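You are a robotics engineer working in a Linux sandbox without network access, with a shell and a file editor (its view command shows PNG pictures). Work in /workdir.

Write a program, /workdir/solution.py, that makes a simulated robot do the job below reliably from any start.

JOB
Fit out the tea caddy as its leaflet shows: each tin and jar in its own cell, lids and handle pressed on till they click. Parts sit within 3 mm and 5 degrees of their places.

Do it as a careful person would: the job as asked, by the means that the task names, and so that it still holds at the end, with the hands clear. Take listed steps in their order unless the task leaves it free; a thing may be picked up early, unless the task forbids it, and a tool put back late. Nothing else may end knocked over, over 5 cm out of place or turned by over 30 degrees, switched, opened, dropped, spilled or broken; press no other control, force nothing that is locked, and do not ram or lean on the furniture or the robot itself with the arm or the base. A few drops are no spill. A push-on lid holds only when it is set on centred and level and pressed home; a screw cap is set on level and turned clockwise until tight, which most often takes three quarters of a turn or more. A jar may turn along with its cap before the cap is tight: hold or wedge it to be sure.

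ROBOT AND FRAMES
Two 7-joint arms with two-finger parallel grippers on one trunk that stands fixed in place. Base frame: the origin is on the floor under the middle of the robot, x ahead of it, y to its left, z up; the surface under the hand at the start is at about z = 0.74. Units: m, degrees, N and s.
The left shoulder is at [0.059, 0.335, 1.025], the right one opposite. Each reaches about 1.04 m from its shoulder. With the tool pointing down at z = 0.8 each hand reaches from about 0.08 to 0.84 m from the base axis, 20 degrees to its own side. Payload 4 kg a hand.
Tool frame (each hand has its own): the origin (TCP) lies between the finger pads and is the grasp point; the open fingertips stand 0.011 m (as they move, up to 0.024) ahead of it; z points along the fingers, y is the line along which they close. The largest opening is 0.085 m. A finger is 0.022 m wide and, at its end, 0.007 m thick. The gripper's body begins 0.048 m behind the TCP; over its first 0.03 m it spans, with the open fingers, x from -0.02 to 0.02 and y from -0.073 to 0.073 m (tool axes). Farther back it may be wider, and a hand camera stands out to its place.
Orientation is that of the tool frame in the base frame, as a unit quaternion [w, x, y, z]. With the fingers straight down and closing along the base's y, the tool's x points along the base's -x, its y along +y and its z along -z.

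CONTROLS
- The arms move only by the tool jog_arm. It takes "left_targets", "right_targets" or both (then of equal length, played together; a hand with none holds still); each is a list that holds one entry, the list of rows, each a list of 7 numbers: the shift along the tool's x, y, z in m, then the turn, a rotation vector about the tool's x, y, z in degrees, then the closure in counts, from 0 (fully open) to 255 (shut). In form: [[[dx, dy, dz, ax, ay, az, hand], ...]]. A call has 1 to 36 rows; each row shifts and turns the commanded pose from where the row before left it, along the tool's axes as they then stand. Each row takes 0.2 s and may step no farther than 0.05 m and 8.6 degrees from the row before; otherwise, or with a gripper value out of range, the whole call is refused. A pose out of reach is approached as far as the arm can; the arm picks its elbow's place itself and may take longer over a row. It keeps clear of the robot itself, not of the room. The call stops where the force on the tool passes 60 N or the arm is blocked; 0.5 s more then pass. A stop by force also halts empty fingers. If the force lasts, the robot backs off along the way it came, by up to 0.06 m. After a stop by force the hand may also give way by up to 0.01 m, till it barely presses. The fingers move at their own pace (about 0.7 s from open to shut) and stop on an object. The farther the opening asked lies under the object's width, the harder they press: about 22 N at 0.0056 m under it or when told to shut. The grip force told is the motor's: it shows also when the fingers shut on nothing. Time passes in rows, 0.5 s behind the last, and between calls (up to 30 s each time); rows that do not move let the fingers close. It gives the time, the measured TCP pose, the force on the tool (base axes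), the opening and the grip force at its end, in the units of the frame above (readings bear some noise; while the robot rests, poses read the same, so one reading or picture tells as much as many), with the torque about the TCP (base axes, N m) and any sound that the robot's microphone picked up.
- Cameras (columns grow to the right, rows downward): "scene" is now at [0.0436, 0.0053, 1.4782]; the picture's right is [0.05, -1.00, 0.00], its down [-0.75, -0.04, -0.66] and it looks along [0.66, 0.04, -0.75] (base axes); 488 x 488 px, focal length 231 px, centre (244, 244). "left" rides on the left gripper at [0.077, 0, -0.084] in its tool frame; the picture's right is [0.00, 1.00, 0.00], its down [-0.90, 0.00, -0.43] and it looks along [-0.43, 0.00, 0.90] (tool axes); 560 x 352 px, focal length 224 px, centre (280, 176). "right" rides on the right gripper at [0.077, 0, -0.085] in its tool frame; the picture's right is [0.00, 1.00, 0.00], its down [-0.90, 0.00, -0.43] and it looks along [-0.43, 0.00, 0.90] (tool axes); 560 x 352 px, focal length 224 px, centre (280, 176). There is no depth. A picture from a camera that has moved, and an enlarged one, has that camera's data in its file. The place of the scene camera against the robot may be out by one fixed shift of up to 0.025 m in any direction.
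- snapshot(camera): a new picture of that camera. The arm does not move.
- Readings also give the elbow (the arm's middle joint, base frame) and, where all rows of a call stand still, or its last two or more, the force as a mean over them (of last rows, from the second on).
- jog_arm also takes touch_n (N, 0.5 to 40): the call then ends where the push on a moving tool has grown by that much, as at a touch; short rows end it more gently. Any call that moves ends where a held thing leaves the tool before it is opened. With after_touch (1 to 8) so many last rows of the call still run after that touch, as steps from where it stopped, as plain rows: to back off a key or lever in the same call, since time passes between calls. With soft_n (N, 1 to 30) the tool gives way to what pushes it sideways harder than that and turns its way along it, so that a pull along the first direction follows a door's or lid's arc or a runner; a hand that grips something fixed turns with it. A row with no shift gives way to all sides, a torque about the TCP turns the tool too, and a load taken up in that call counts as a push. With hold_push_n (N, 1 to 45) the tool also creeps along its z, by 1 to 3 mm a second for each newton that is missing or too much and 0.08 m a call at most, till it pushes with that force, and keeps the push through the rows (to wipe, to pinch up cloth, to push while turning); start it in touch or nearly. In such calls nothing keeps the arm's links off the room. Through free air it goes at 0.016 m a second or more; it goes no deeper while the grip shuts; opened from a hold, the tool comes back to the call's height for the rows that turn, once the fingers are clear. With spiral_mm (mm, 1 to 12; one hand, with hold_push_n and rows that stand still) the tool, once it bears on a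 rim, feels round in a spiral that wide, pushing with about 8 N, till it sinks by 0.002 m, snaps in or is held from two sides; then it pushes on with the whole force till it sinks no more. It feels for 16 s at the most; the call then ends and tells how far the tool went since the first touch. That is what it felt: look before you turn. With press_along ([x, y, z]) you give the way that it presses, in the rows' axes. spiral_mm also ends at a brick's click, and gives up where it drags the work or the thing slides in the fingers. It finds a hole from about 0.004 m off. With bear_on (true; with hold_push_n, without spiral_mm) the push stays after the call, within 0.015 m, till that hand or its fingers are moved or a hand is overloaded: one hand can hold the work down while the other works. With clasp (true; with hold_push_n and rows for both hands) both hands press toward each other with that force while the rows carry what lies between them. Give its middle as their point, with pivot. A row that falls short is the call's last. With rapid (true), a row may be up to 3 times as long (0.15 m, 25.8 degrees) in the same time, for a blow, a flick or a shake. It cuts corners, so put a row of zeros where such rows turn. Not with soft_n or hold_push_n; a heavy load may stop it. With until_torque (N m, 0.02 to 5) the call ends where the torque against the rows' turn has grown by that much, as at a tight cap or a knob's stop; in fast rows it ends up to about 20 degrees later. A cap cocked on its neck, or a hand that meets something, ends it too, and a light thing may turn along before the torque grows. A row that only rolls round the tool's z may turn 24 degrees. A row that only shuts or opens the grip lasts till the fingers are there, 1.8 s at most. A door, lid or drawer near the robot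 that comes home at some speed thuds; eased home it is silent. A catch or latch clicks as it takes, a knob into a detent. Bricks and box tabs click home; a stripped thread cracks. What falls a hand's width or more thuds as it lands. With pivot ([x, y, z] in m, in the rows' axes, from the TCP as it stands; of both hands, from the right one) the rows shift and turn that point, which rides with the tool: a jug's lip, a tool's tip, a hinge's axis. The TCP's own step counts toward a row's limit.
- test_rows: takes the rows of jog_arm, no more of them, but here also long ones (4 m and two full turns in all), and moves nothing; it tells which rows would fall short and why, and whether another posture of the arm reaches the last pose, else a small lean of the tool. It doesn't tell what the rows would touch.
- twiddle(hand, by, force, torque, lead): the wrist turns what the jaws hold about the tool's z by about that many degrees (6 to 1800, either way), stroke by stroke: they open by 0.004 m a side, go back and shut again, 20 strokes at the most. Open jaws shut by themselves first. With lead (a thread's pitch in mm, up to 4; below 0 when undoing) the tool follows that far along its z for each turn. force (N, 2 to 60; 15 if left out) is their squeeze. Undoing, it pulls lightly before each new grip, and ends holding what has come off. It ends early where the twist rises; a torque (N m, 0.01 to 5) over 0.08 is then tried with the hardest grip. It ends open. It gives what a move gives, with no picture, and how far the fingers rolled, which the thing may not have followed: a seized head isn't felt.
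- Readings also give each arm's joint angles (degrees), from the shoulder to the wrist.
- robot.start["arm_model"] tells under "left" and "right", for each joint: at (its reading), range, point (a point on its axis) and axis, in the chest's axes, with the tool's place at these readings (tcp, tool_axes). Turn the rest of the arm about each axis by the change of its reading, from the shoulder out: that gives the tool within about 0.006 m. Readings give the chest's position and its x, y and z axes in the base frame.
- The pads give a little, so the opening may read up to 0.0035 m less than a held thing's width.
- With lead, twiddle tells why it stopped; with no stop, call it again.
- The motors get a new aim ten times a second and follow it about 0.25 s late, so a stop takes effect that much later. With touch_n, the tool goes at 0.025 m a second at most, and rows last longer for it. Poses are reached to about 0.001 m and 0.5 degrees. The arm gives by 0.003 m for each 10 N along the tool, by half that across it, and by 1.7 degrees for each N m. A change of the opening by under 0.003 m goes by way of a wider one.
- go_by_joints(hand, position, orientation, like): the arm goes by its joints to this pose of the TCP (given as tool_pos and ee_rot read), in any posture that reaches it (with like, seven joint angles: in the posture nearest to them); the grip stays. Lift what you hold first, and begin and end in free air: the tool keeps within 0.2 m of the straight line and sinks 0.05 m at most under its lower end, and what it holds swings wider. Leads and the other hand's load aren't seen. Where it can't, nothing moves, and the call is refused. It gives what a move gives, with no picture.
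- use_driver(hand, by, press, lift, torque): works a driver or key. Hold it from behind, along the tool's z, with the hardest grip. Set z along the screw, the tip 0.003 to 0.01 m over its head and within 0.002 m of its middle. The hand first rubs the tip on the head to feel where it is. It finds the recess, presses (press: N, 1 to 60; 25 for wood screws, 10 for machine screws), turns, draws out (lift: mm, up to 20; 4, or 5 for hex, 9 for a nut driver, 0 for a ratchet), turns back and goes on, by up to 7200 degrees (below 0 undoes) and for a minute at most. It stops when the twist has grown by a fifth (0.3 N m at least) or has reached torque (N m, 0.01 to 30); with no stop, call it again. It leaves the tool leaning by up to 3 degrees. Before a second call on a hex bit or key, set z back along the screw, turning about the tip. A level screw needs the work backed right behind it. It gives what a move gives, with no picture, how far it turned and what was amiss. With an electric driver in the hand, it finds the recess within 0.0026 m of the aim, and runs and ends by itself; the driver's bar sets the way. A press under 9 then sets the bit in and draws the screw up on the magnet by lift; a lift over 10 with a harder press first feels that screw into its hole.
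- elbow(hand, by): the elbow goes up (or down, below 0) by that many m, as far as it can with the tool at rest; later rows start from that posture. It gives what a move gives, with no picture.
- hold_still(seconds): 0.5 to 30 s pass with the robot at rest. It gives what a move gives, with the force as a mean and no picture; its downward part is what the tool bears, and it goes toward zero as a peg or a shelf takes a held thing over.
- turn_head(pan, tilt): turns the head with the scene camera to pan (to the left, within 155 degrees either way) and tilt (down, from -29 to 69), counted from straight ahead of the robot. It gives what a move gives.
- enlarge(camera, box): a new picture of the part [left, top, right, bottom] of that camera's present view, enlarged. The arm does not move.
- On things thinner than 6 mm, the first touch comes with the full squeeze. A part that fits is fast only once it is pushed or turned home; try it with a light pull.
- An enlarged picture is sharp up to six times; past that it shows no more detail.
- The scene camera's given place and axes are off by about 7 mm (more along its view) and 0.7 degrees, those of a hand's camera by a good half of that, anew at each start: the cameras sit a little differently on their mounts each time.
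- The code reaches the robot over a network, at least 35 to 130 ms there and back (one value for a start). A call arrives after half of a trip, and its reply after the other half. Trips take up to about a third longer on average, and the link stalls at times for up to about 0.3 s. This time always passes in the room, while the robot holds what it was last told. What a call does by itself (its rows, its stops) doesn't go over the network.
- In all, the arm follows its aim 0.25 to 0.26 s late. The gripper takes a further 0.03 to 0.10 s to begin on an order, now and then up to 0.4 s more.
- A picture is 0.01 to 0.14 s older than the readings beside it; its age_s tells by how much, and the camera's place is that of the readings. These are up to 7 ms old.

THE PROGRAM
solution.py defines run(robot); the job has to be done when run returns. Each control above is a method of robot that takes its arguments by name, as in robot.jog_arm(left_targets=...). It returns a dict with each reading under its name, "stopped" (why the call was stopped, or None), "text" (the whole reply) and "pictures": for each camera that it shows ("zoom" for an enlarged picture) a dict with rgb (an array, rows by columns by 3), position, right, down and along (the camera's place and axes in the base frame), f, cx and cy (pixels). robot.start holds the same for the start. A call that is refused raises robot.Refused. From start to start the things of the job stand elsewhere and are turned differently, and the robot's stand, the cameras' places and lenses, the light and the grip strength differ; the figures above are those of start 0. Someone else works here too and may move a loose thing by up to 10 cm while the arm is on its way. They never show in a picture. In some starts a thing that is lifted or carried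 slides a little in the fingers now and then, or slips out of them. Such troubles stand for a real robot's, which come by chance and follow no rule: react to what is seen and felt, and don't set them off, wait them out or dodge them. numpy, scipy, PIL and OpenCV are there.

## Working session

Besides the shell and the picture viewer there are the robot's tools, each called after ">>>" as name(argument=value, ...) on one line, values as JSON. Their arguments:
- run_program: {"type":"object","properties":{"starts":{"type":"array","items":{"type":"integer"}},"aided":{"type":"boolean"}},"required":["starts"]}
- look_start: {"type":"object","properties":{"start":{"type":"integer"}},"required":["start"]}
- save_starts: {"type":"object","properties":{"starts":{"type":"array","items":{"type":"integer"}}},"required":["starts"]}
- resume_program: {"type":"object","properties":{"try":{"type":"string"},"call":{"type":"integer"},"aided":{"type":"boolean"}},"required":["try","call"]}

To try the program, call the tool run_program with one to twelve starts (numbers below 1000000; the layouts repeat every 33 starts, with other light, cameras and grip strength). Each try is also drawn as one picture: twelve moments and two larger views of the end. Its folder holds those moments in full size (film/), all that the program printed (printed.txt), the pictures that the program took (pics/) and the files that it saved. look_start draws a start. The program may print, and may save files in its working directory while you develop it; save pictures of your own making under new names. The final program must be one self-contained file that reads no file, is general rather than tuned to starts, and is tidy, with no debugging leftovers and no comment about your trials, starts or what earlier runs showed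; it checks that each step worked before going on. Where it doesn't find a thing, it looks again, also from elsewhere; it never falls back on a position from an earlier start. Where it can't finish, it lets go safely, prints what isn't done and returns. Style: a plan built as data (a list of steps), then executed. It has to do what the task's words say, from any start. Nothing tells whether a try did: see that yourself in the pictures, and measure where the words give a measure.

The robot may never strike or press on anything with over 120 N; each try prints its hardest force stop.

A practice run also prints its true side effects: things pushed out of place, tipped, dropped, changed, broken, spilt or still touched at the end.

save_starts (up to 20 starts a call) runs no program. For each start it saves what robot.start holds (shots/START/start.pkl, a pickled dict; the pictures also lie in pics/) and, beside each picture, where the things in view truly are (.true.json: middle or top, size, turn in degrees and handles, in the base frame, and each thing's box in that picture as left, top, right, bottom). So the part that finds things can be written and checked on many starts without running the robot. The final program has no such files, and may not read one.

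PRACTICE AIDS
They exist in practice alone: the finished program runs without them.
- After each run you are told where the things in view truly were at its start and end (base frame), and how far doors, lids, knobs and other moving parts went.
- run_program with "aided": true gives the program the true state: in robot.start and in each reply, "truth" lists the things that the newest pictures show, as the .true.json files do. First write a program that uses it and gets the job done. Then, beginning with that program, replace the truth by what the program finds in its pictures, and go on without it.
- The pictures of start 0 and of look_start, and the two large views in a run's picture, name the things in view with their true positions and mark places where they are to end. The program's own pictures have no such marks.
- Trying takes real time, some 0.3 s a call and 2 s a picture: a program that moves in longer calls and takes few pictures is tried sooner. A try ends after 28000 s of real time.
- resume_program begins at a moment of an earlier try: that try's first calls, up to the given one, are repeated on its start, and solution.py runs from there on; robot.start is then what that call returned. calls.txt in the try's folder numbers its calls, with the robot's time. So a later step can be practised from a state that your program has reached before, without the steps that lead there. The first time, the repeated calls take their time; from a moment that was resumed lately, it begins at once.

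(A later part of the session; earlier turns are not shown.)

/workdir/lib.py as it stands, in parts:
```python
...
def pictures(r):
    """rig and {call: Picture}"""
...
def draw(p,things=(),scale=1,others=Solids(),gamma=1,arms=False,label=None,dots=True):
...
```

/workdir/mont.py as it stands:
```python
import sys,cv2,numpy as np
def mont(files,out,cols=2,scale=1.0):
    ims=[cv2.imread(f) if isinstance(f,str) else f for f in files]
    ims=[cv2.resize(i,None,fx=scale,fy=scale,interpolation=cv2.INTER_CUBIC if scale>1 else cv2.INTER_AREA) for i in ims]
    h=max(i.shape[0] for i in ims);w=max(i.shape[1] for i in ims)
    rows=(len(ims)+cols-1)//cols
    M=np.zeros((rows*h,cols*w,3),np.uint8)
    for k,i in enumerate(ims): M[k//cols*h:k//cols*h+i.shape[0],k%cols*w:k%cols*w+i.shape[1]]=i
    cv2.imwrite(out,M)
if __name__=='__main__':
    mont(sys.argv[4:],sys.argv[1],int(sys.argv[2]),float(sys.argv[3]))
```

>>> run_program(starts=[1,3,4,7,9,13,16,20,22,26,29,30])

```text
start 1: the program ran to its end; ended at 55 s after 39 calls; force stops 0; side effects: none; picture: runs/013_start1/film.png
truly, at the start (base frame, m): tea caddy middle [0.511, 0.063, 0.761], turned 161.0 degrees; short divider middle [0.605, 0.42, 0.766], turned 0.0 degrees; short divider middle [0.605, 0.36, 0.766], turned 0.0 degrees; short divider middle [0.605, 0.3, 0.766], turned 0.0 degrees; long divider middle [0.699, 0.36, 0.766], turned -90.0 degrees; black tea tin middle [0.719, -0.162, 0.787], turned 171.0 degrees; green tea tin middle [0.869, -0.434, 0.782], turned -85.0 degrees; mint tea tin middle [0.719, -0.086, 0.782], turned -8.0 degrees; lemon tea tin middle [0.72, -0.234, 0.787], turned -90.0 degrees; coffee jar middle [0.831, -0.231, 0.776], turned 175.0 degrees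; cocoa jar middle [0.722, 0.001, 0.776], turned -81.0 degrees; sugar jar middle [0.442, -0.181, 0.776], turned -150.0 degrees; honey jar middle [0.58, -0.256, 0.781], turned -171.0 degrees; tin lid middle [0.364, -0.188, 0.748], turned -4.0 degrees; tin lid middle [0.679, -0.473, 0.748], turned -38.0 degrees; tin lid middle [0.57, -0.163, 0.753], turned -108.0 degrees
truly, at the end (base frame, m): tea caddy middle [0.511, 0.063, 0.761], turned 161.0 degrees; short divider middle [0.605, 0.42, 0.766], turned 0.0 degrees; short divider middle [0.605, 0.36, 0.766], turned 0.0 degrees; short divider middle [0.605, 0.3, 0.766], turned 0.0 degrees; long divider middle [0.699, 0.36, 0.766], turned -90.0 degrees; black tea tin middle [0.719, -0.162, 0.787], turned 171.0 degrees; green tea tin middle [0.869, -0.434, 0.782], turned -85.0 degrees; mint tea tin middle [0.719, -0.086, 0.782], turned -8.0 degrees; lemon tea tin middle [0.72, -0.234, 0.787], turned -90.0 degrees; coffee jar middle [0.831, -0.231, 0.776], turned 175.0 degrees; cocoa jar middle [0.722, 0.001, 0.776], turned -81.0 degrees; sugar jar middle [0.442, -0.181, 0.776], turned -150.0 degrees; honey jar middle [0.58, -0.256, 0.781], turned -171.0 degrees; tin lid middle [0.364, -0.188, 0.748], turned -4.0 degrees; tin lid middle [0.679, -0.473, 0.748], turned -38.0 degrees; tin lid middle [0.57, -0.163, 0.753], turned -108.0 degrees

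start 3: the program ran to its end; ended at 55 s after 39 calls; force stops 0; side effects: none; picture: runs/013_start3/film.png
truly, at the start (base frame, m): tea caddy middle [0.471, 0.142, 0.761], turned 175.0 degrees; short divider middle [0.605, 0.47, 0.766], turned 0.0 degrees; short divider middle [0.605, 0.41, 0.766], turned 0.0 degrees; short divider middle [0.605, 0.35, 0.766], turned 0.0 degrees; long divider middle [0.699, 0.41, 0.766], turned -90.0 degrees; black tea tin middle [0.844, -0.188, 0.782], turned 125.0 degrees; green tea tin middle [0.677, 0.08, 0.782], turned 39.0 degrees; mint tea tin middle [0.72, -0.328, 0.787], turned -90.0 degrees; lemon tea tin middle [0.72, -0.184, 0.787], turned -90.0 degrees; coffee jar middle [0.65, -0.266, 0.781], turned -107.0 degrees; cocoa jar middle [0.89, -0.279, 0.776], turned -24.0 degrees; sugar jar middle [0.369, -0.214, 0.776], turned -111.0 degrees; honey jar middle [0.809, -0.306, 0.776], turned -107.0 degrees; tin lid middle [0.565, -0.01, 0.748], turned -43.0 degrees; tin lid middle [0.663, -0.442, 0.748], turned -172.0 degrees; tin lid middle [0.412, -0.088, 0.748], turned 136.0 degrees
truly, at the end (base frame, m): tea caddy middle [0.471, 0.142, 0.761], turned 175.0 degrees; short divider middle [0.605, 0.47, 0.766], turned 0.0 degrees; short divider middle [0.605, 0.41, 0.766], turned 0.0 degrees; short divider middle [0.605, 0.35, 0.766], turned 0.0 degrees; long divider middle [0.699, 0.41, 0.766], turned -90.0 degrees; black tea tin middle [0.844, -0.188, 0.782], turned 125.0 degrees; green tea tin middle [0.677, 0.08, 0.782], turned 39.0 degrees; mint tea tin middle [0.72, -0.328, 0.787], turned -90.0 degrees; lemon tea tin middle [0.72, -0.184, 0.787], turned -90.0 degrees; coffee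 jar middle [0.65, -0.266, 0.781], turned -107.0 degrees; cocoa jar middle [0.89, -0.279, 0.776], turned -24.0 degrees; sugar jar middle [0.369, -0.214, 0.776], turned -111.0 degrees; honey jar middle [0.809, -0.306, 0.776], turned -107.0 degrees; tin lid middle [0.565, -0.01, 0.748], turned -43.0 degrees; tin lid middle [0.663, -0.442, 0.748], turned -172.0 degrees; tin lid middle [0.412, -0.088, 0.748], turned 136.0 degrees

start 4: the program ran to its end; ended at 57 s after 39 calls; force stops 0; side effects: none; picture: runs/013_start4/film.png
truly, at the start (base frame, m): tea caddy middle [0.529, 0.122, 0.761], turned 18.0 degrees; short divider middle [0.605, 0.47, 0.766], turned 0.0 degrees; short divider middle [0.605, 0.41, 0.766], turned 0.0 degrees; short divider middle [0.605, 0.35, 0.766], turned 0.0 degrees; long divider middle [0.699, 0.41, 0.766], turned -90.0 degrees; black tea tin middle [0.386, -0.203, 0.782], turned 47.0 degrees; green tea tin middle [0.72, -0.112, 0.787], turned -90.0 degrees; mint tea tin middle [0.847, -0.372, 0.782], turned 112.0 degrees; lemon tea tin middle [0.724, -0.446, 0.782], turned -98.0 degrees; coffee jar middle [0.834, -0.218, 0.776], turned -2.0 degrees; cocoa jar middle [0.642, -0.447, 0.776], turned -70.0 degrees; sugar jar middle [0.64, -0.177, 0.781], turned -18.0 degrees; honey jar middle [0.636, -0.329, 0.781], turned 42.0 degrees; tin lid middle [0.446, -0.115, 0.748], turned -113.0 degrees; tin lid middle [0.419, -0.302, 0.748], turned -99.0 degrees; tin lid middle [0.561, -0.125, 0.753], turned 110.0 degrees
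truly, at the end (base frame, m): tea caddy middle [0.529, 0.122, 0.761], turned 18.0 degrees; short divider middle [0.605, 0.47, 0.766], turned 0.0 degrees; short divider middle [0.605, 0.41, 0.766], turned 0.0 degrees; short divider middle [0.605, 0.35, 0.766], turned 0.0 degrees; long divider middle [0.699, 0.41, 0.766], turned -90.0 degrees; black tea tin middle [0.386, -0.203, 0.782], turned 47.0 degrees; green tea tin middle [0.72, -0.112, 0.787], turned -90.0 degrees; mint tea tin middle [0.847, -0.372, 0.782], turned 112.0 degrees; lemon tea tin middle [0.724, -0.446, 0.782], turned -98.0 degrees; coffee jar middle [0.834, -0.218, 0.776], turned -2.0 degrees; cocoa jar middle [0.642, -0.447, 0.776], turned -70.0 degrees; sugar jar middle [0.64, -0.177, 0.781], turned -18.0 degrees; honey jar middle [0.636, -0.329, 0.781], turned 42.0 degrees; tin lid middle [0.446, -0.115, 0.748], turned -113.0 degrees; tin lid middle [0.419, -0.302, 0.748], turned -99.0 degrees; tin lid middle [0.561, -0.125, 0.753], turned 110.0 degrees

start 7: the program ran to its end; ended at 56 s after 39 calls; force stops 0; side effects: none; picture: runs/013_start7/film.png
truly, at the start (base frame, m): tea caddy middle [0.58, 0.095, 0.761], turned -90.0 degrees; short divider middle [0.605, 0.47, 0.766], turned 0.0 degrees; short divider middle [0.605, 0.41, 0.766], turned 0.0 degrees; short divider middle [0.605, 0.35, 0.766], turned 0.0 degrees; long divider middle [0.699, 0.41, 0.766], turned -90.0 degrees; black tea tin middle [0.837, -0.167, 0.782], turned -29.0 degrees; green tea tin middle [0.702, -0.001, 0.782], turned -134.0 degrees; mint tea tin middle [0.369, -0.192, 0.782], turned 19.0 degrees; lemon tea tin middle [0.845, -0.276, 0.782], turned -71.0 degrees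; coffee jar middle [0.813, -0.373, 0.776], turned 156.0 degrees; cocoa jar middle [0.45, 0.151, 0.776], turned 89.0 degrees; sugar jar middle [0.64, -0.112, 0.781], turned -90.0 degrees; honey jar middle [0.464, -0.116, 0.776], turned -132.0 degrees; tin lid middle [0.706, -0.221, 0.753], turned -89.0 degrees; tin lid middle [0.565, -0.22, 0.753], turned 78.0 degrees; tin lid middle [0.669, -0.44, 0.748], turned 74.0 degrees
truly, at the end (base frame, m): tea caddy middle [0.58, 0.095, 0.761], turned -90.0 degrees; short divider middle [0.605, 0.47, 0.766], turned 0.0 degrees; short divider middle [0.605, 0.41, 0.766], turned 0.0 degrees; short divider middle [0.605, 0.35, 0.766], turned 0.0 degrees; long divider middle [0.699, 0.41, 0.766], turned -90.0 degrees; black tea tin middle [0.837, -0.167, 0.782], turned -29.0 degrees; green tea tin middle [0.702, -0.001, 0.782], turned -134.0 degrees; mint tea tin middle [0.369, -0.192, 0.782], turned 19.0 degrees; lemon tea tin middle [0.845, -0.276, 0.782], turned -71.0 degrees; coffee jar middle [0.813, -0.373, 0.776], turned 156.0 degrees; cocoa jar middle [0.45, 0.151, 0.776], turned 89.0 degrees; sugar jar middle [0.64, -0.112, 0.781], turned -90.0 degrees; honey jar middle [0.464, -0.116, 0.776], turned -132.0 degrees; tin lid middle [0.706, -0.221, 0.753], turned -89.0 degrees; tin lid middle [0.565, -0.22, 0.753], turned 78.0 degrees; tin lid middle [0.669, -0.44, 0.748], turned 74.0 degrees

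start 9: the program ran to its end; ended at 55 s after 39 calls; force stops 0; side effects: none; picture: runs/013_start9/film.png
truly, at the start (base frame, m): tea caddy middle [0.53, 0.114, 0.761], turned 21.0 degrees; short divider middle [0.655, 0.47, 0.766], turned 0.0 degrees; short divider middle [0.655, 0.41, 0.766], turned 0.0 degrees; short divider middle [0.655, 0.35, 0.766], turned 0.0 degrees; long divider middle [0.749, 0.41, 0.766], turned -90.0 degrees; black tea tin middle [0.77, -0.256, 0.787], turned -90.0 degrees; green tea tin middle [0.875, -0.29, 0.782], turned 53.0 degrees; mint tea tin middle [0.604, -0.227, 0.787], turned -105.0 degrees; lemon tea tin middle [0.614, -0.11, 0.787], turned 102.0 degrees; coffee jar middle [0.498, -0.359, 0.776], turned 161.0 degrees; cocoa jar middle [0.745, 0.115, 0.776], turned -132.0 degrees; sugar jar middle [0.726, -0.175, 0.781], turned 77.0 degrees; honey jar middle [0.69, -0.256, 0.781], turned -90.0 degrees; tin lid middle [0.437, -0.154, 0.748], turned -71.0 degrees; tin lid middle [0.721, -0.101, 0.753], turned 75.0 degrees; tin lid middle [0.873, -0.175, 0.748], turned -111.0 degrees
truly, at the end (base frame, m): tea caddy middle [0.53, 0.114, 0.761], turned 21.0 degrees; short divider middle [0.655, 0.47, 0.766], turned 0.0 degrees; short divider middle [0.655, 0.41, 0.766], turned 0.0 degrees; short divider middle [0.655, 0.35, 0.766], turned 0.0 degrees; long divider middle [0.749, 0.41, 0.766], turned -90.0 degrees; black tea tin middle [0.77, -0.256, 0.787], turned -90.0 degrees; green tea tin middle [0.875, -0.29, 0.782], turned 53.0 degrees; mint tea tin middle [0.604, -0.227, 0.787], turned -105.0 degrees; lemon tea tin middle [0.614, -0.11, 0.787], turned 102.0 degrees; coffee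 jar middle [0.498, -0.359, 0.776], turned 161.0 degrees; cocoa jar middle [0.745, 0.115, 0.776], turned -132.0 degrees; sugar jar middle [0.726, -0.175, 0.781], turned 77.0 degrees; honey jar middle [0.69, -0.256, 0.781], turned -90.0 degrees; tin lid middle [0.437, -0.154, 0.748], turned -71.0 degrees; tin lid middle [0.721, -0.101, 0.753], turned 75.0 degrees; tin lid middle [0.873, -0.175, 0.748], turned -111.0 degrees

start 13: the program ran to its end; ended at 55 s after 39 calls; force stops 0; side effects: none; picture: runs/013_start13/film.png
truly, at the start (base frame, m): tea caddy middle [0.58, 0.095, 0.761], turned -90.0 degrees; short divider middle [0.605, 0.47, 0.766], turned 0.0 degrees; short divider middle [0.605, 0.41, 0.766], turned 0.0 degrees; short divider middle [0.605, 0.35, 0.766], turned 0.0 degrees; long divider middle [0.699, 0.41, 0.766], turned -90.0 degrees; black tea tin middle [0.562, -0.43, 0.782], turned 65.0 degrees; green tea tin middle [0.72, -0.112, 0.787], turned -90.0 degrees; mint tea tin middle [0.644, -0.21, 0.787], turned 59.0 degrees; lemon tea tin middle [0.705, -0.033, 0.782], turned 106.0 degrees; coffee jar middle [0.593, -0.332, 0.781], turned 119.0 degrees; cocoa jar middle [0.835, -0.184, 0.776], turned -151.0 degrees; sugar jar middle [0.447, -0.262, 0.776], turned 162.0 degrees; honey jar middle [0.875, -0.366, 0.776], turned -66.0 degrees; tin lid middle [0.457, 0.108, 0.748], turned -157.0 degrees; tin lid middle [0.556, -0.117, 0.753], turned -51.0 degrees; tin lid middle [0.56, -0.256, 0.753], turned 90.0 degrees
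truly, at the end (base frame, m): tea caddy middle [0.58, 0.095, 0.761], turned -90.0 degrees; short divider middle [0.605, 0.47, 0.766], turned 0.0 degrees; short divider middle [0.605, 0.41, 0.766], turned 0.0 degrees; short divider middle [0.605, 0.35, 0.766], turned 0.0 degrees; long divider middle [0.699, 0.41, 0.766], turned -90.0 degrees; black tea tin middle [0.562, -0.43, 0.782], turned 65.0 degrees; green tea tin middle [0.72, -0.112, 0.787], turned -90.0 degrees; mint tea tin middle [0.644, -0.21, 0.787], turned 59.0 degrees; lemon tea tin middle [0.705, -0.033, 0.782], turned 106.0 degrees; coffee jar middle [0.593, -0.332, 0.781], turned 119.0 degrees; cocoa jar middle [0.835, -0.184, 0.776], turned -151.0 degrees; sugar jar middle [0.447, -0.262, 0.776], turned 162.0 degrees; honey jar middle [0.875, -0.366, 0.776], turned -66.0 degrees; tin lid middle [0.457, 0.108, 0.748], turned -157.0 degrees; tin lid middle [0.556, -0.117, 0.753], turned -51.0 degrees; tin lid middle [0.56, -0.256, 0.753], turned 90.0 degrees

start 16: the program ran to its end; ended at 56 s after 39 calls; force stops 0; side effects: none; picture: runs/013_start16/film.png
truly, at the start (base frame, m): tea caddy middle [0.567, 0.132, 0.761], turned -179.0 degrees; short divider middle [0.605, 0.47, 0.766], turned 0.0 degrees; short divider middle [0.605, 0.41, 0.766], turned 0.0 degrees; short divider middle [0.605, 0.35, 0.766], turned 0.0 degrees; long divider middle [0.699, 0.41, 0.766], turned -90.0 degrees; black tea tin middle [0.409, -0.171, 0.782], turned -15.0 degrees; green tea tin middle [0.74, -0.408, 0.782], turned 165.0 degrees; mint tea tin middle [0.386, -0.364, 0.782], turned 10.0 degrees; lemon tea tin middle [0.877, -0.283, 0.782], turned -99.0 degrees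; coffee jar middle [0.587, -0.316, 0.781], turned 7.0 degrees; cocoa jar middle [0.64, -0.126, 0.781], turned 127.0 degrees; sugar jar middle [0.683, -0.021, 0.776], turned -111.0 degrees; honey jar middle [0.531, -0.43, 0.776], turned -65.0 degrees; tin lid middle [0.82, -0.177, 0.748], turned -162.0 degrees; tin lid middle [0.673, -0.254, 0.753], turned -144.0 degrees; tin lid middle [0.582, 0.01, 0.748], turned 147.0 degrees
truly, at the end (base frame, m): tea caddy middle [0.567, 0.132, 0.761], turned -179.0 degrees; short divider middle [0.605, 0.47, 0.766], turned 0.0 degrees; short divider middle [0.605, 0.41, 0.766], turned 0.0 degrees; short divider middle [0.605, 0.35, 0.766], turned 0.0 degrees; long divider middle [0.699, 0.41, 0.766], turned -90.0 degrees; black tea tin middle [0.409, -0.171, 0.782], turned -15.0 degrees; green tea tin middle [0.74, -0.408, 0.782], turned 165.0 degrees; mint tea tin middle [0.386, -0.364, 0.782], turned 10.0 degrees; lemon tea tin middle [0.877, -0.283, 0.782], turned -99.0 degrees; coffee jar middle [0.587, -0.316, 0.781], turned 7.0 degrees; cocoa jar middle [0.64, -0.126, 0.781], turned 127.0 degrees; sugar jar middle [0.683, -0.021, 0.776], turned -111.0 degrees; honey jar middle [0.531, -0.43, 0.776], turned -65.0 degrees; tin lid middle [0.82, -0.177, 0.748], turned -162.0 degrees; tin lid middle [0.673, -0.254, 0.753], turned -144.0 degrees; tin lid middle [0.582, 0.01, 0.748], turned 147.0 degrees

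start 20: the program ran to its end; ended at 56 s after 39 calls; force stops 0; side effects: none; picture: runs/013_start20/film.png
truly, at the start (base frame, m): tea caddy middle [0.565, 0.107, 0.761], turned -162.0 degrees; short divider middle [0.605, 0.47, 0.766], turned 0.0 degrees; short divider middle [0.605, 0.41, 0.766], turned 0.0 degrees; short divider middle [0.605, 0.35, 0.766], turned 0.0 degrees; long divider middle [0.699, 0.41, 0.766], turned -90.0 degrees; black tea tin middle [0.789, -0.417, 0.782], turned -56.0 degrees; green tea tin middle [0.411, -0.05, 0.782], turned 175.0 degrees; mint tea tin middle [0.798, -0.25, 0.782], turned -121.0 degrees; lemon tea tin middle [0.723, -0.127, 0.787], turned -85.0 degrees; coffee jar middle [0.666, -0.329, 0.781], turned -157.0 degrees; cocoa jar middle [0.69, -0.04, 0.776], turned 177.0 degrees; sugar jar middle [0.64, -0.112, 0.781], turned -90.0 degrees; honey jar middle [0.665, -0.204, 0.781], turned 129.0 degrees; tin lid middle [0.557, -0.125, 0.753], turned 165.0 degrees; tin lid middle [0.444, -0.363, 0.748], turned -63.0 degrees; tin lid middle [0.56, -0.256, 0.753], turned 90.0 degrees
truly, at the end (base frame, m): tea caddy middle [0.565, 0.107, 0.761], turned -162.0 degrees; short divider middle [0.605, 0.47, 0.766], turned 0.0 degrees; short divider middle [0.605, 0.41, 0.766], turned 0.0 degrees; short divider middle [0.605, 0.35, 0.766], turned 0.0 degrees; long divider middle [0.699, 0.41, 0.766], turned -90.0 degrees; black tea tin middle [0.789, -0.417, 0.782], turned -56.0 degrees; green tea tin middle [0.411, -0.05, 0.782], turned 175.0 degrees; mint tea tin middle [0.798, -0.25, 0.782], turned -121.0 degrees; lemon tea tin middle [0.723, -0.127, 0.787], turned -85.0 degrees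; coffee jar middle [0.666, -0.329, 0.781], turned -157.0 degrees; cocoa jar middle [0.69, -0.04, 0.776], turned 177.0 degrees; sugar jar middle [0.64, -0.112, 0.781], turned -90.0 degrees; honey jar middle [0.665, -0.204, 0.781], turned 129.0 degrees; tin lid middle [0.557, -0.125, 0.753], turned 165.0 degrees; tin lid middle [0.444, -0.363, 0.748], turned -63.0 degrees; tin lid middle [0.56, -0.256, 0.753], turned 90.0 degrees

start 22: the program ran to its end; ended at 57 s after 39 calls; force stops 0; side effects: none; picture: runs/013_start22/film.png
truly, at the start (base frame, m): tea caddy middle [0.659, 0.051, 0.761], turned -85.0 degrees; short divider middle [0.605, 0.42, 0.766], turned 0.0 degrees; short divider middle [0.605, 0.36, 0.766], turned 0.0 degrees; short divider middle [0.605, 0.3, 0.766], turned 0.0 degrees; long divider middle [0.699, 0.36, 0.766], turned -90.0 degrees; black tea tin middle [0.839, -0.305, 0.782], turned 107.0 degrees; green tea tin middle [0.683, -0.277, 0.787], turned -56.0 degrees; mint tea tin middle [0.599, -0.307, 0.787], turned 25.0 degrees; lemon tea tin middle [0.838, -0.387, 0.782], turned -21.0 degrees; coffee jar middle [0.622, -0.48, 0.776], turned 22.0 degrees; cocoa jar middle [0.343, -0.283, 0.776], turned -136.0 degrees; sugar jar middle [0.702, -0.19, 0.781], turned -163.0 degrees; honey jar middle [0.776, -0.475, 0.776], turned -55.0 degrees; tin lid middle [0.56, -0.162, 0.753], turned 90.0 degrees; tin lid middle [0.495, -0.025, 0.748], turned -87.0 degrees; tin lid middle [0.445, -0.31, 0.748], turned 105.0 degrees
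truly, at the end (base frame, m): tea caddy middle [0.659, 0.051, 0.761], turned -85.0 degrees; short divider middle [0.605, 0.42, 0.766], turned 0.0 degrees; short divider middle [0.605, 0.36, 0.766], turned 0.0 degrees; short divider middle [0.605, 0.3, 0.766], turned 0.0 degrees; long divider middle [0.699, 0.36, 0.766], turned -90.0 degrees; black tea tin middle [0.839, -0.305, 0.782], turned 107.0 degrees; green tea tin middle [0.683, -0.277, 0.787], turned -56.0 degrees; mint tea tin middle [0.599, -0.307, 0.787], turned 25.0 degrees; lemon tea tin middle [0.838, -0.387, 0.782], turned -21.0 degrees; coffee jar middle [0.622, -0.48, 0.776], turned 22.0 degrees; cocoa jar middle [0.343, -0.283, 0.776], turned -136.0 degrees; sugar jar middle [0.702, -0.19, 0.781], turned -163.0 degrees; honey jar middle [0.776, -0.475, 0.776], turned -55.0 degrees; tin lid middle [0.56, -0.162, 0.753], turned 90.0 degrees; tin lid middle [0.495, -0.025, 0.748], turned -87.0 degrees; tin lid middle [0.445, -0.31, 0.748], turned 105.0 degrees

start 26: the program ran to its end; ended at 53 s after 39 calls; force stops 0; side effects: none; picture: runs/013_start26/film.png
truly, at the start (base frame, m): tea caddy middle [0.522, 0.223, 0.761], turned -3.0 degrees; short divider middle [0.605, 0.57, 0.766], turned 0.0 degrees; short divider middle [0.605, 0.51, 0.766], turned 0.0 degrees; short divider middle [0.605, 0.45, 0.766], turned 0.0 degrees; long divider middle [0.699, 0.51, 0.766], turned -90.0 degrees; black tea tin middle [0.73, -0.229, 0.787], turned -167.0 degrees; green tea tin middle [0.706, 0.078, 0.782], turned 123.0 degrees; mint tea tin middle [0.52, -0.337, 0.782], turned -55.0 degrees; lemon tea tin middle [0.452, -0.07, 0.782], turned -96.0 degrees; coffee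 jar middle [0.871, -0.089, 0.776], turned -67.0 degrees; cocoa jar middle [0.839, -0.201, 0.776], turned -153.0 degrees; sugar jar middle [0.45, 0.07, 0.776], turned -76.0 degrees; honey jar middle [0.566, -0.078, 0.781], turned 101.0 degrees; tin lid middle [0.434, -0.195, 0.748], turned -20.0 degrees; tin lid middle [0.718, -0.069, 0.753], turned -4.0 degrees; tin lid middle [0.682, -0.33, 0.748], turned 163.0 degrees
truly, at the end (base frame, m): tea caddy middle [0.522, 0.223, 0.761], turned -3.0 degrees; short divider middle [0.605, 0.57, 0.766], turned 0.0 degrees; short divider middle [0.605, 0.51, 0.766], turned 0.0 degrees; short divider middle [0.605, 0.45, 0.766], turned 0.0 degrees; long divider middle [0.699, 0.51, 0.766], turned -90.0 degrees; black tea tin middle [0.73, -0.229, 0.787], turned -167.0 degrees; green tea tin middle [0.706, 0.078, 0.782], turned 123.0 degrees; mint tea tin middle [0.52, -0.337, 0.782], turned -55.0 degrees; lemon tea tin middle [0.452, -0.07, 0.782], turned -96.0 degrees; coffee jar middle [0.871, -0.089, 0.776], turned -67.0 degrees; cocoa jar middle [0.839, -0.201, 0.776], turned -153.0 degrees; sugar jar middle [0.45, 0.07, 0.776], turned -76.0 degrees; honey jar middle [0.566, -0.078, 0.781], turned 101.0 degrees; tin lid middle [0.434, -0.195, 0.748], turned -20.0 degrees; tin lid middle [0.718, -0.069, 0.753], turned -4.0 degrees; tin lid middle [0.682, -0.33, 0.748], turned 163.0 degrees

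start 29: the program ran to its end; ended at 58 s after 39 calls; force stops 0; side effects: none; picture: runs/013_start29/film.png
truly, at the start (base frame, m): tea caddy middle [0.58, 0.095, 0.761], turned -90.0 degrees; short divider middle [0.605, 0.47, 0.766], turned 0.0 degrees; short divider middle [0.605, 0.41, 0.766], turned 0.0 degrees; short divider middle [0.605, 0.35, 0.766], turned 0.0 degrees; long divider middle [0.699, 0.41, 0.766], turned -90.0 degrees; black tea tin middle [0.825, -0.296, 0.782], turned 141.0 degrees; green tea tin middle [0.633, -0.172, 0.787], turned 98.0 degrees; mint tea tin middle [0.713, -0.111, 0.787], turned -111.0 degrees; lemon tea tin middle [0.711, -0.204, 0.787], turned 1.0 degrees; coffee jar middle [0.6, -0.446, 0.776], turned 133.0 degrees; cocoa jar middle [0.448, 0.126, 0.776], turned -155.0 degrees; sugar jar middle [0.858, -0.201, 0.776], turned -5.0 degrees; honey jar middle [0.602, -0.322, 0.781], turned -174.0 degrees; tin lid middle [0.706, 0.073, 0.748], turned -113.0 degrees; tin lid middle [0.716, -0.01, 0.748], turned 156.0 degrees; tin lid middle [0.555, -0.106, 0.753], turned -17.0 degrees
truly, at the end (base frame, m): tea caddy middle [0.58, 0.095, 0.761], turned -90.0 degrees; short divider middle [0.605, 0.47, 0.766], turned 0.0 degrees; short divider middle [0.605, 0.41, 0.766], turned 0.0 degrees; short divider middle [0.605, 0.35, 0.766], turned 0.0 degrees; long divider middle [0.699, 0.41, 0.766], turned -90.0 degrees; black tea tin middle [0.825, -0.296, 0.782], turned 141.0 degrees; green tea tin middle [0.633, -0.172, 0.787], turned 98.0 degrees; mint tea tin middle [0.713, -0.111, 0.787], turned -111.0 degrees; lemon tea tin middle [0.711, -0.204, 0.787], turned 1.0 degrees; coffee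 jar middle [0.6, -0.446, 0.776], turned 133.0 degrees; cocoa jar middle [0.448, 0.126, 0.776], turned -155.0 degrees; sugar jar middle [0.858, -0.201, 0.776], turned -5.0 degrees; honey jar middle [0.602, -0.322, 0.781], turned -174.0 degrees; tin lid middle [0.706, 0.073, 0.748], turned -113.0 degrees; tin lid middle [0.716, -0.01, 0.748], turned 156.0 degrees; tin lid middle [0.555, -0.106, 0.753], turned -17.0 degrees

start 30: the program ran to its end; ended at 59 s after 39 calls; force stops 0; side effects: none; picture: runs/013_start30/film.png
truly, at the start (base frame, m): tea caddy middle [0.591, 0.203, 0.761], turned 171.0 degrees; short divider middle [0.605, 0.52, 0.766], turned 0.0 degrees; short divider middle [0.605, 0.46, 0.766], turned 0.0 degrees; short divider middle [0.605, 0.4, 0.766], turned 0.0 degrees; long divider middle [0.699, 0.46, 0.766], turned -90.0 degrees; black tea tin middle [0.605, -0.203, 0.787], turned 62.0 degrees; green tea tin middle [0.406, -0.147, 0.782], turned -94.0 degrees; mint tea tin middle [0.465, -0.349, 0.782], turned 82.0 degrees; lemon tea tin middle [0.79, -0.271, 0.782], turned -94.0 degrees; coffee jar middle [0.68, -0.288, 0.781], turned 73.0 degrees; cocoa jar middle [0.789, -0.171, 0.776], turned 142.0 degrees; sugar jar middle [0.673, -0.095, 0.781], turned 131.0 degrees; honey jar middle [0.634, -0.394, 0.776], turned 161.0 degrees; tin lid middle [0.612, 0.037, 0.748], turned -35.0 degrees; tin lid middle [0.727, -0.371, 0.748], turned 164.0 degrees; tin lid middle [0.426, -0.004, 0.748], turned -134.0 degrees
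truly, at the end (base frame, m): tea caddy middle [0.591, 0.203, 0.761], turned 171.0 degrees; short divider middle [0.605, 0.52, 0.766], turned 0.0 degrees; short divider middle [0.605, 0.46, 0.766], turned 0.0 degrees; short divider middle [0.605, 0.4, 0.766], turned 0.0 degrees; long divider middle [0.699, 0.46, 0.766], turned -90.0 degrees; black tea tin middle [0.605, -0.203, 0.787], turned 62.0 degrees; green tea tin middle [0.406, -0.147, 0.782], turned -94.0 degrees; mint tea tin middle [0.465, -0.349, 0.782], turned 82.0 degrees; lemon tea tin middle [0.79, -0.271, 0.782], turned -94.0 degrees; coffee jar middle [0.68, -0.288, 0.781], turned 73.0 degrees; cocoa jar middle [0.789, -0.171, 0.776], turned 142.0 degrees; sugar jar middle [0.673, -0.095, 0.781], turned 131.0 degrees; honey jar middle [0.634, -0.394, 0.776], turned 161.0 degrees; tin lid middle [0.612, 0.037, 0.748], turned -35.0 degrees; tin lid middle [0.727, -0.371, 0.748], turned 164.0 degrees; tin lid middle [0.426, -0.004, 0.748], turned -134.0 degrees
```

```bash
cd /workdir; grep -c . runs/013*/log.txt | tr '\n' ' '; grep -h -E "no view|short|go_" runs/013*/log.txt | cut -c1-200; python3 - <<'E'
from lib import *
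ims=[]
for d in sorted(glob.glob('runs/013_*')):
    rig,P=pictures(d); p=list(P.values())[-1]
    ims.append(draw(p)[40:400])
mont(ims,'v/a.png',4,.95)
print(list(P))
E
```

```text
runs/013_start1/log.txt:28 runs/013_start13/log.txt:28 runs/013_start16/log.txt:28 runs/013_start20/log.txt:28 runs/013_start22/log.txt:28 runs/013_start26/log.txt:28 runs/013_start29/log.txt:28 runs/013_start3/log.txt:28 runs/013_start30/log.txt:28 runs/013_start4/log.txt:28 runs/013_start7/log.txt:28 runs/013_start9/log.txt:28 [5, 6, 7, 8, 9, 10, 13, 16, 19, 22, 27, 30, 33, 36, 39]
```

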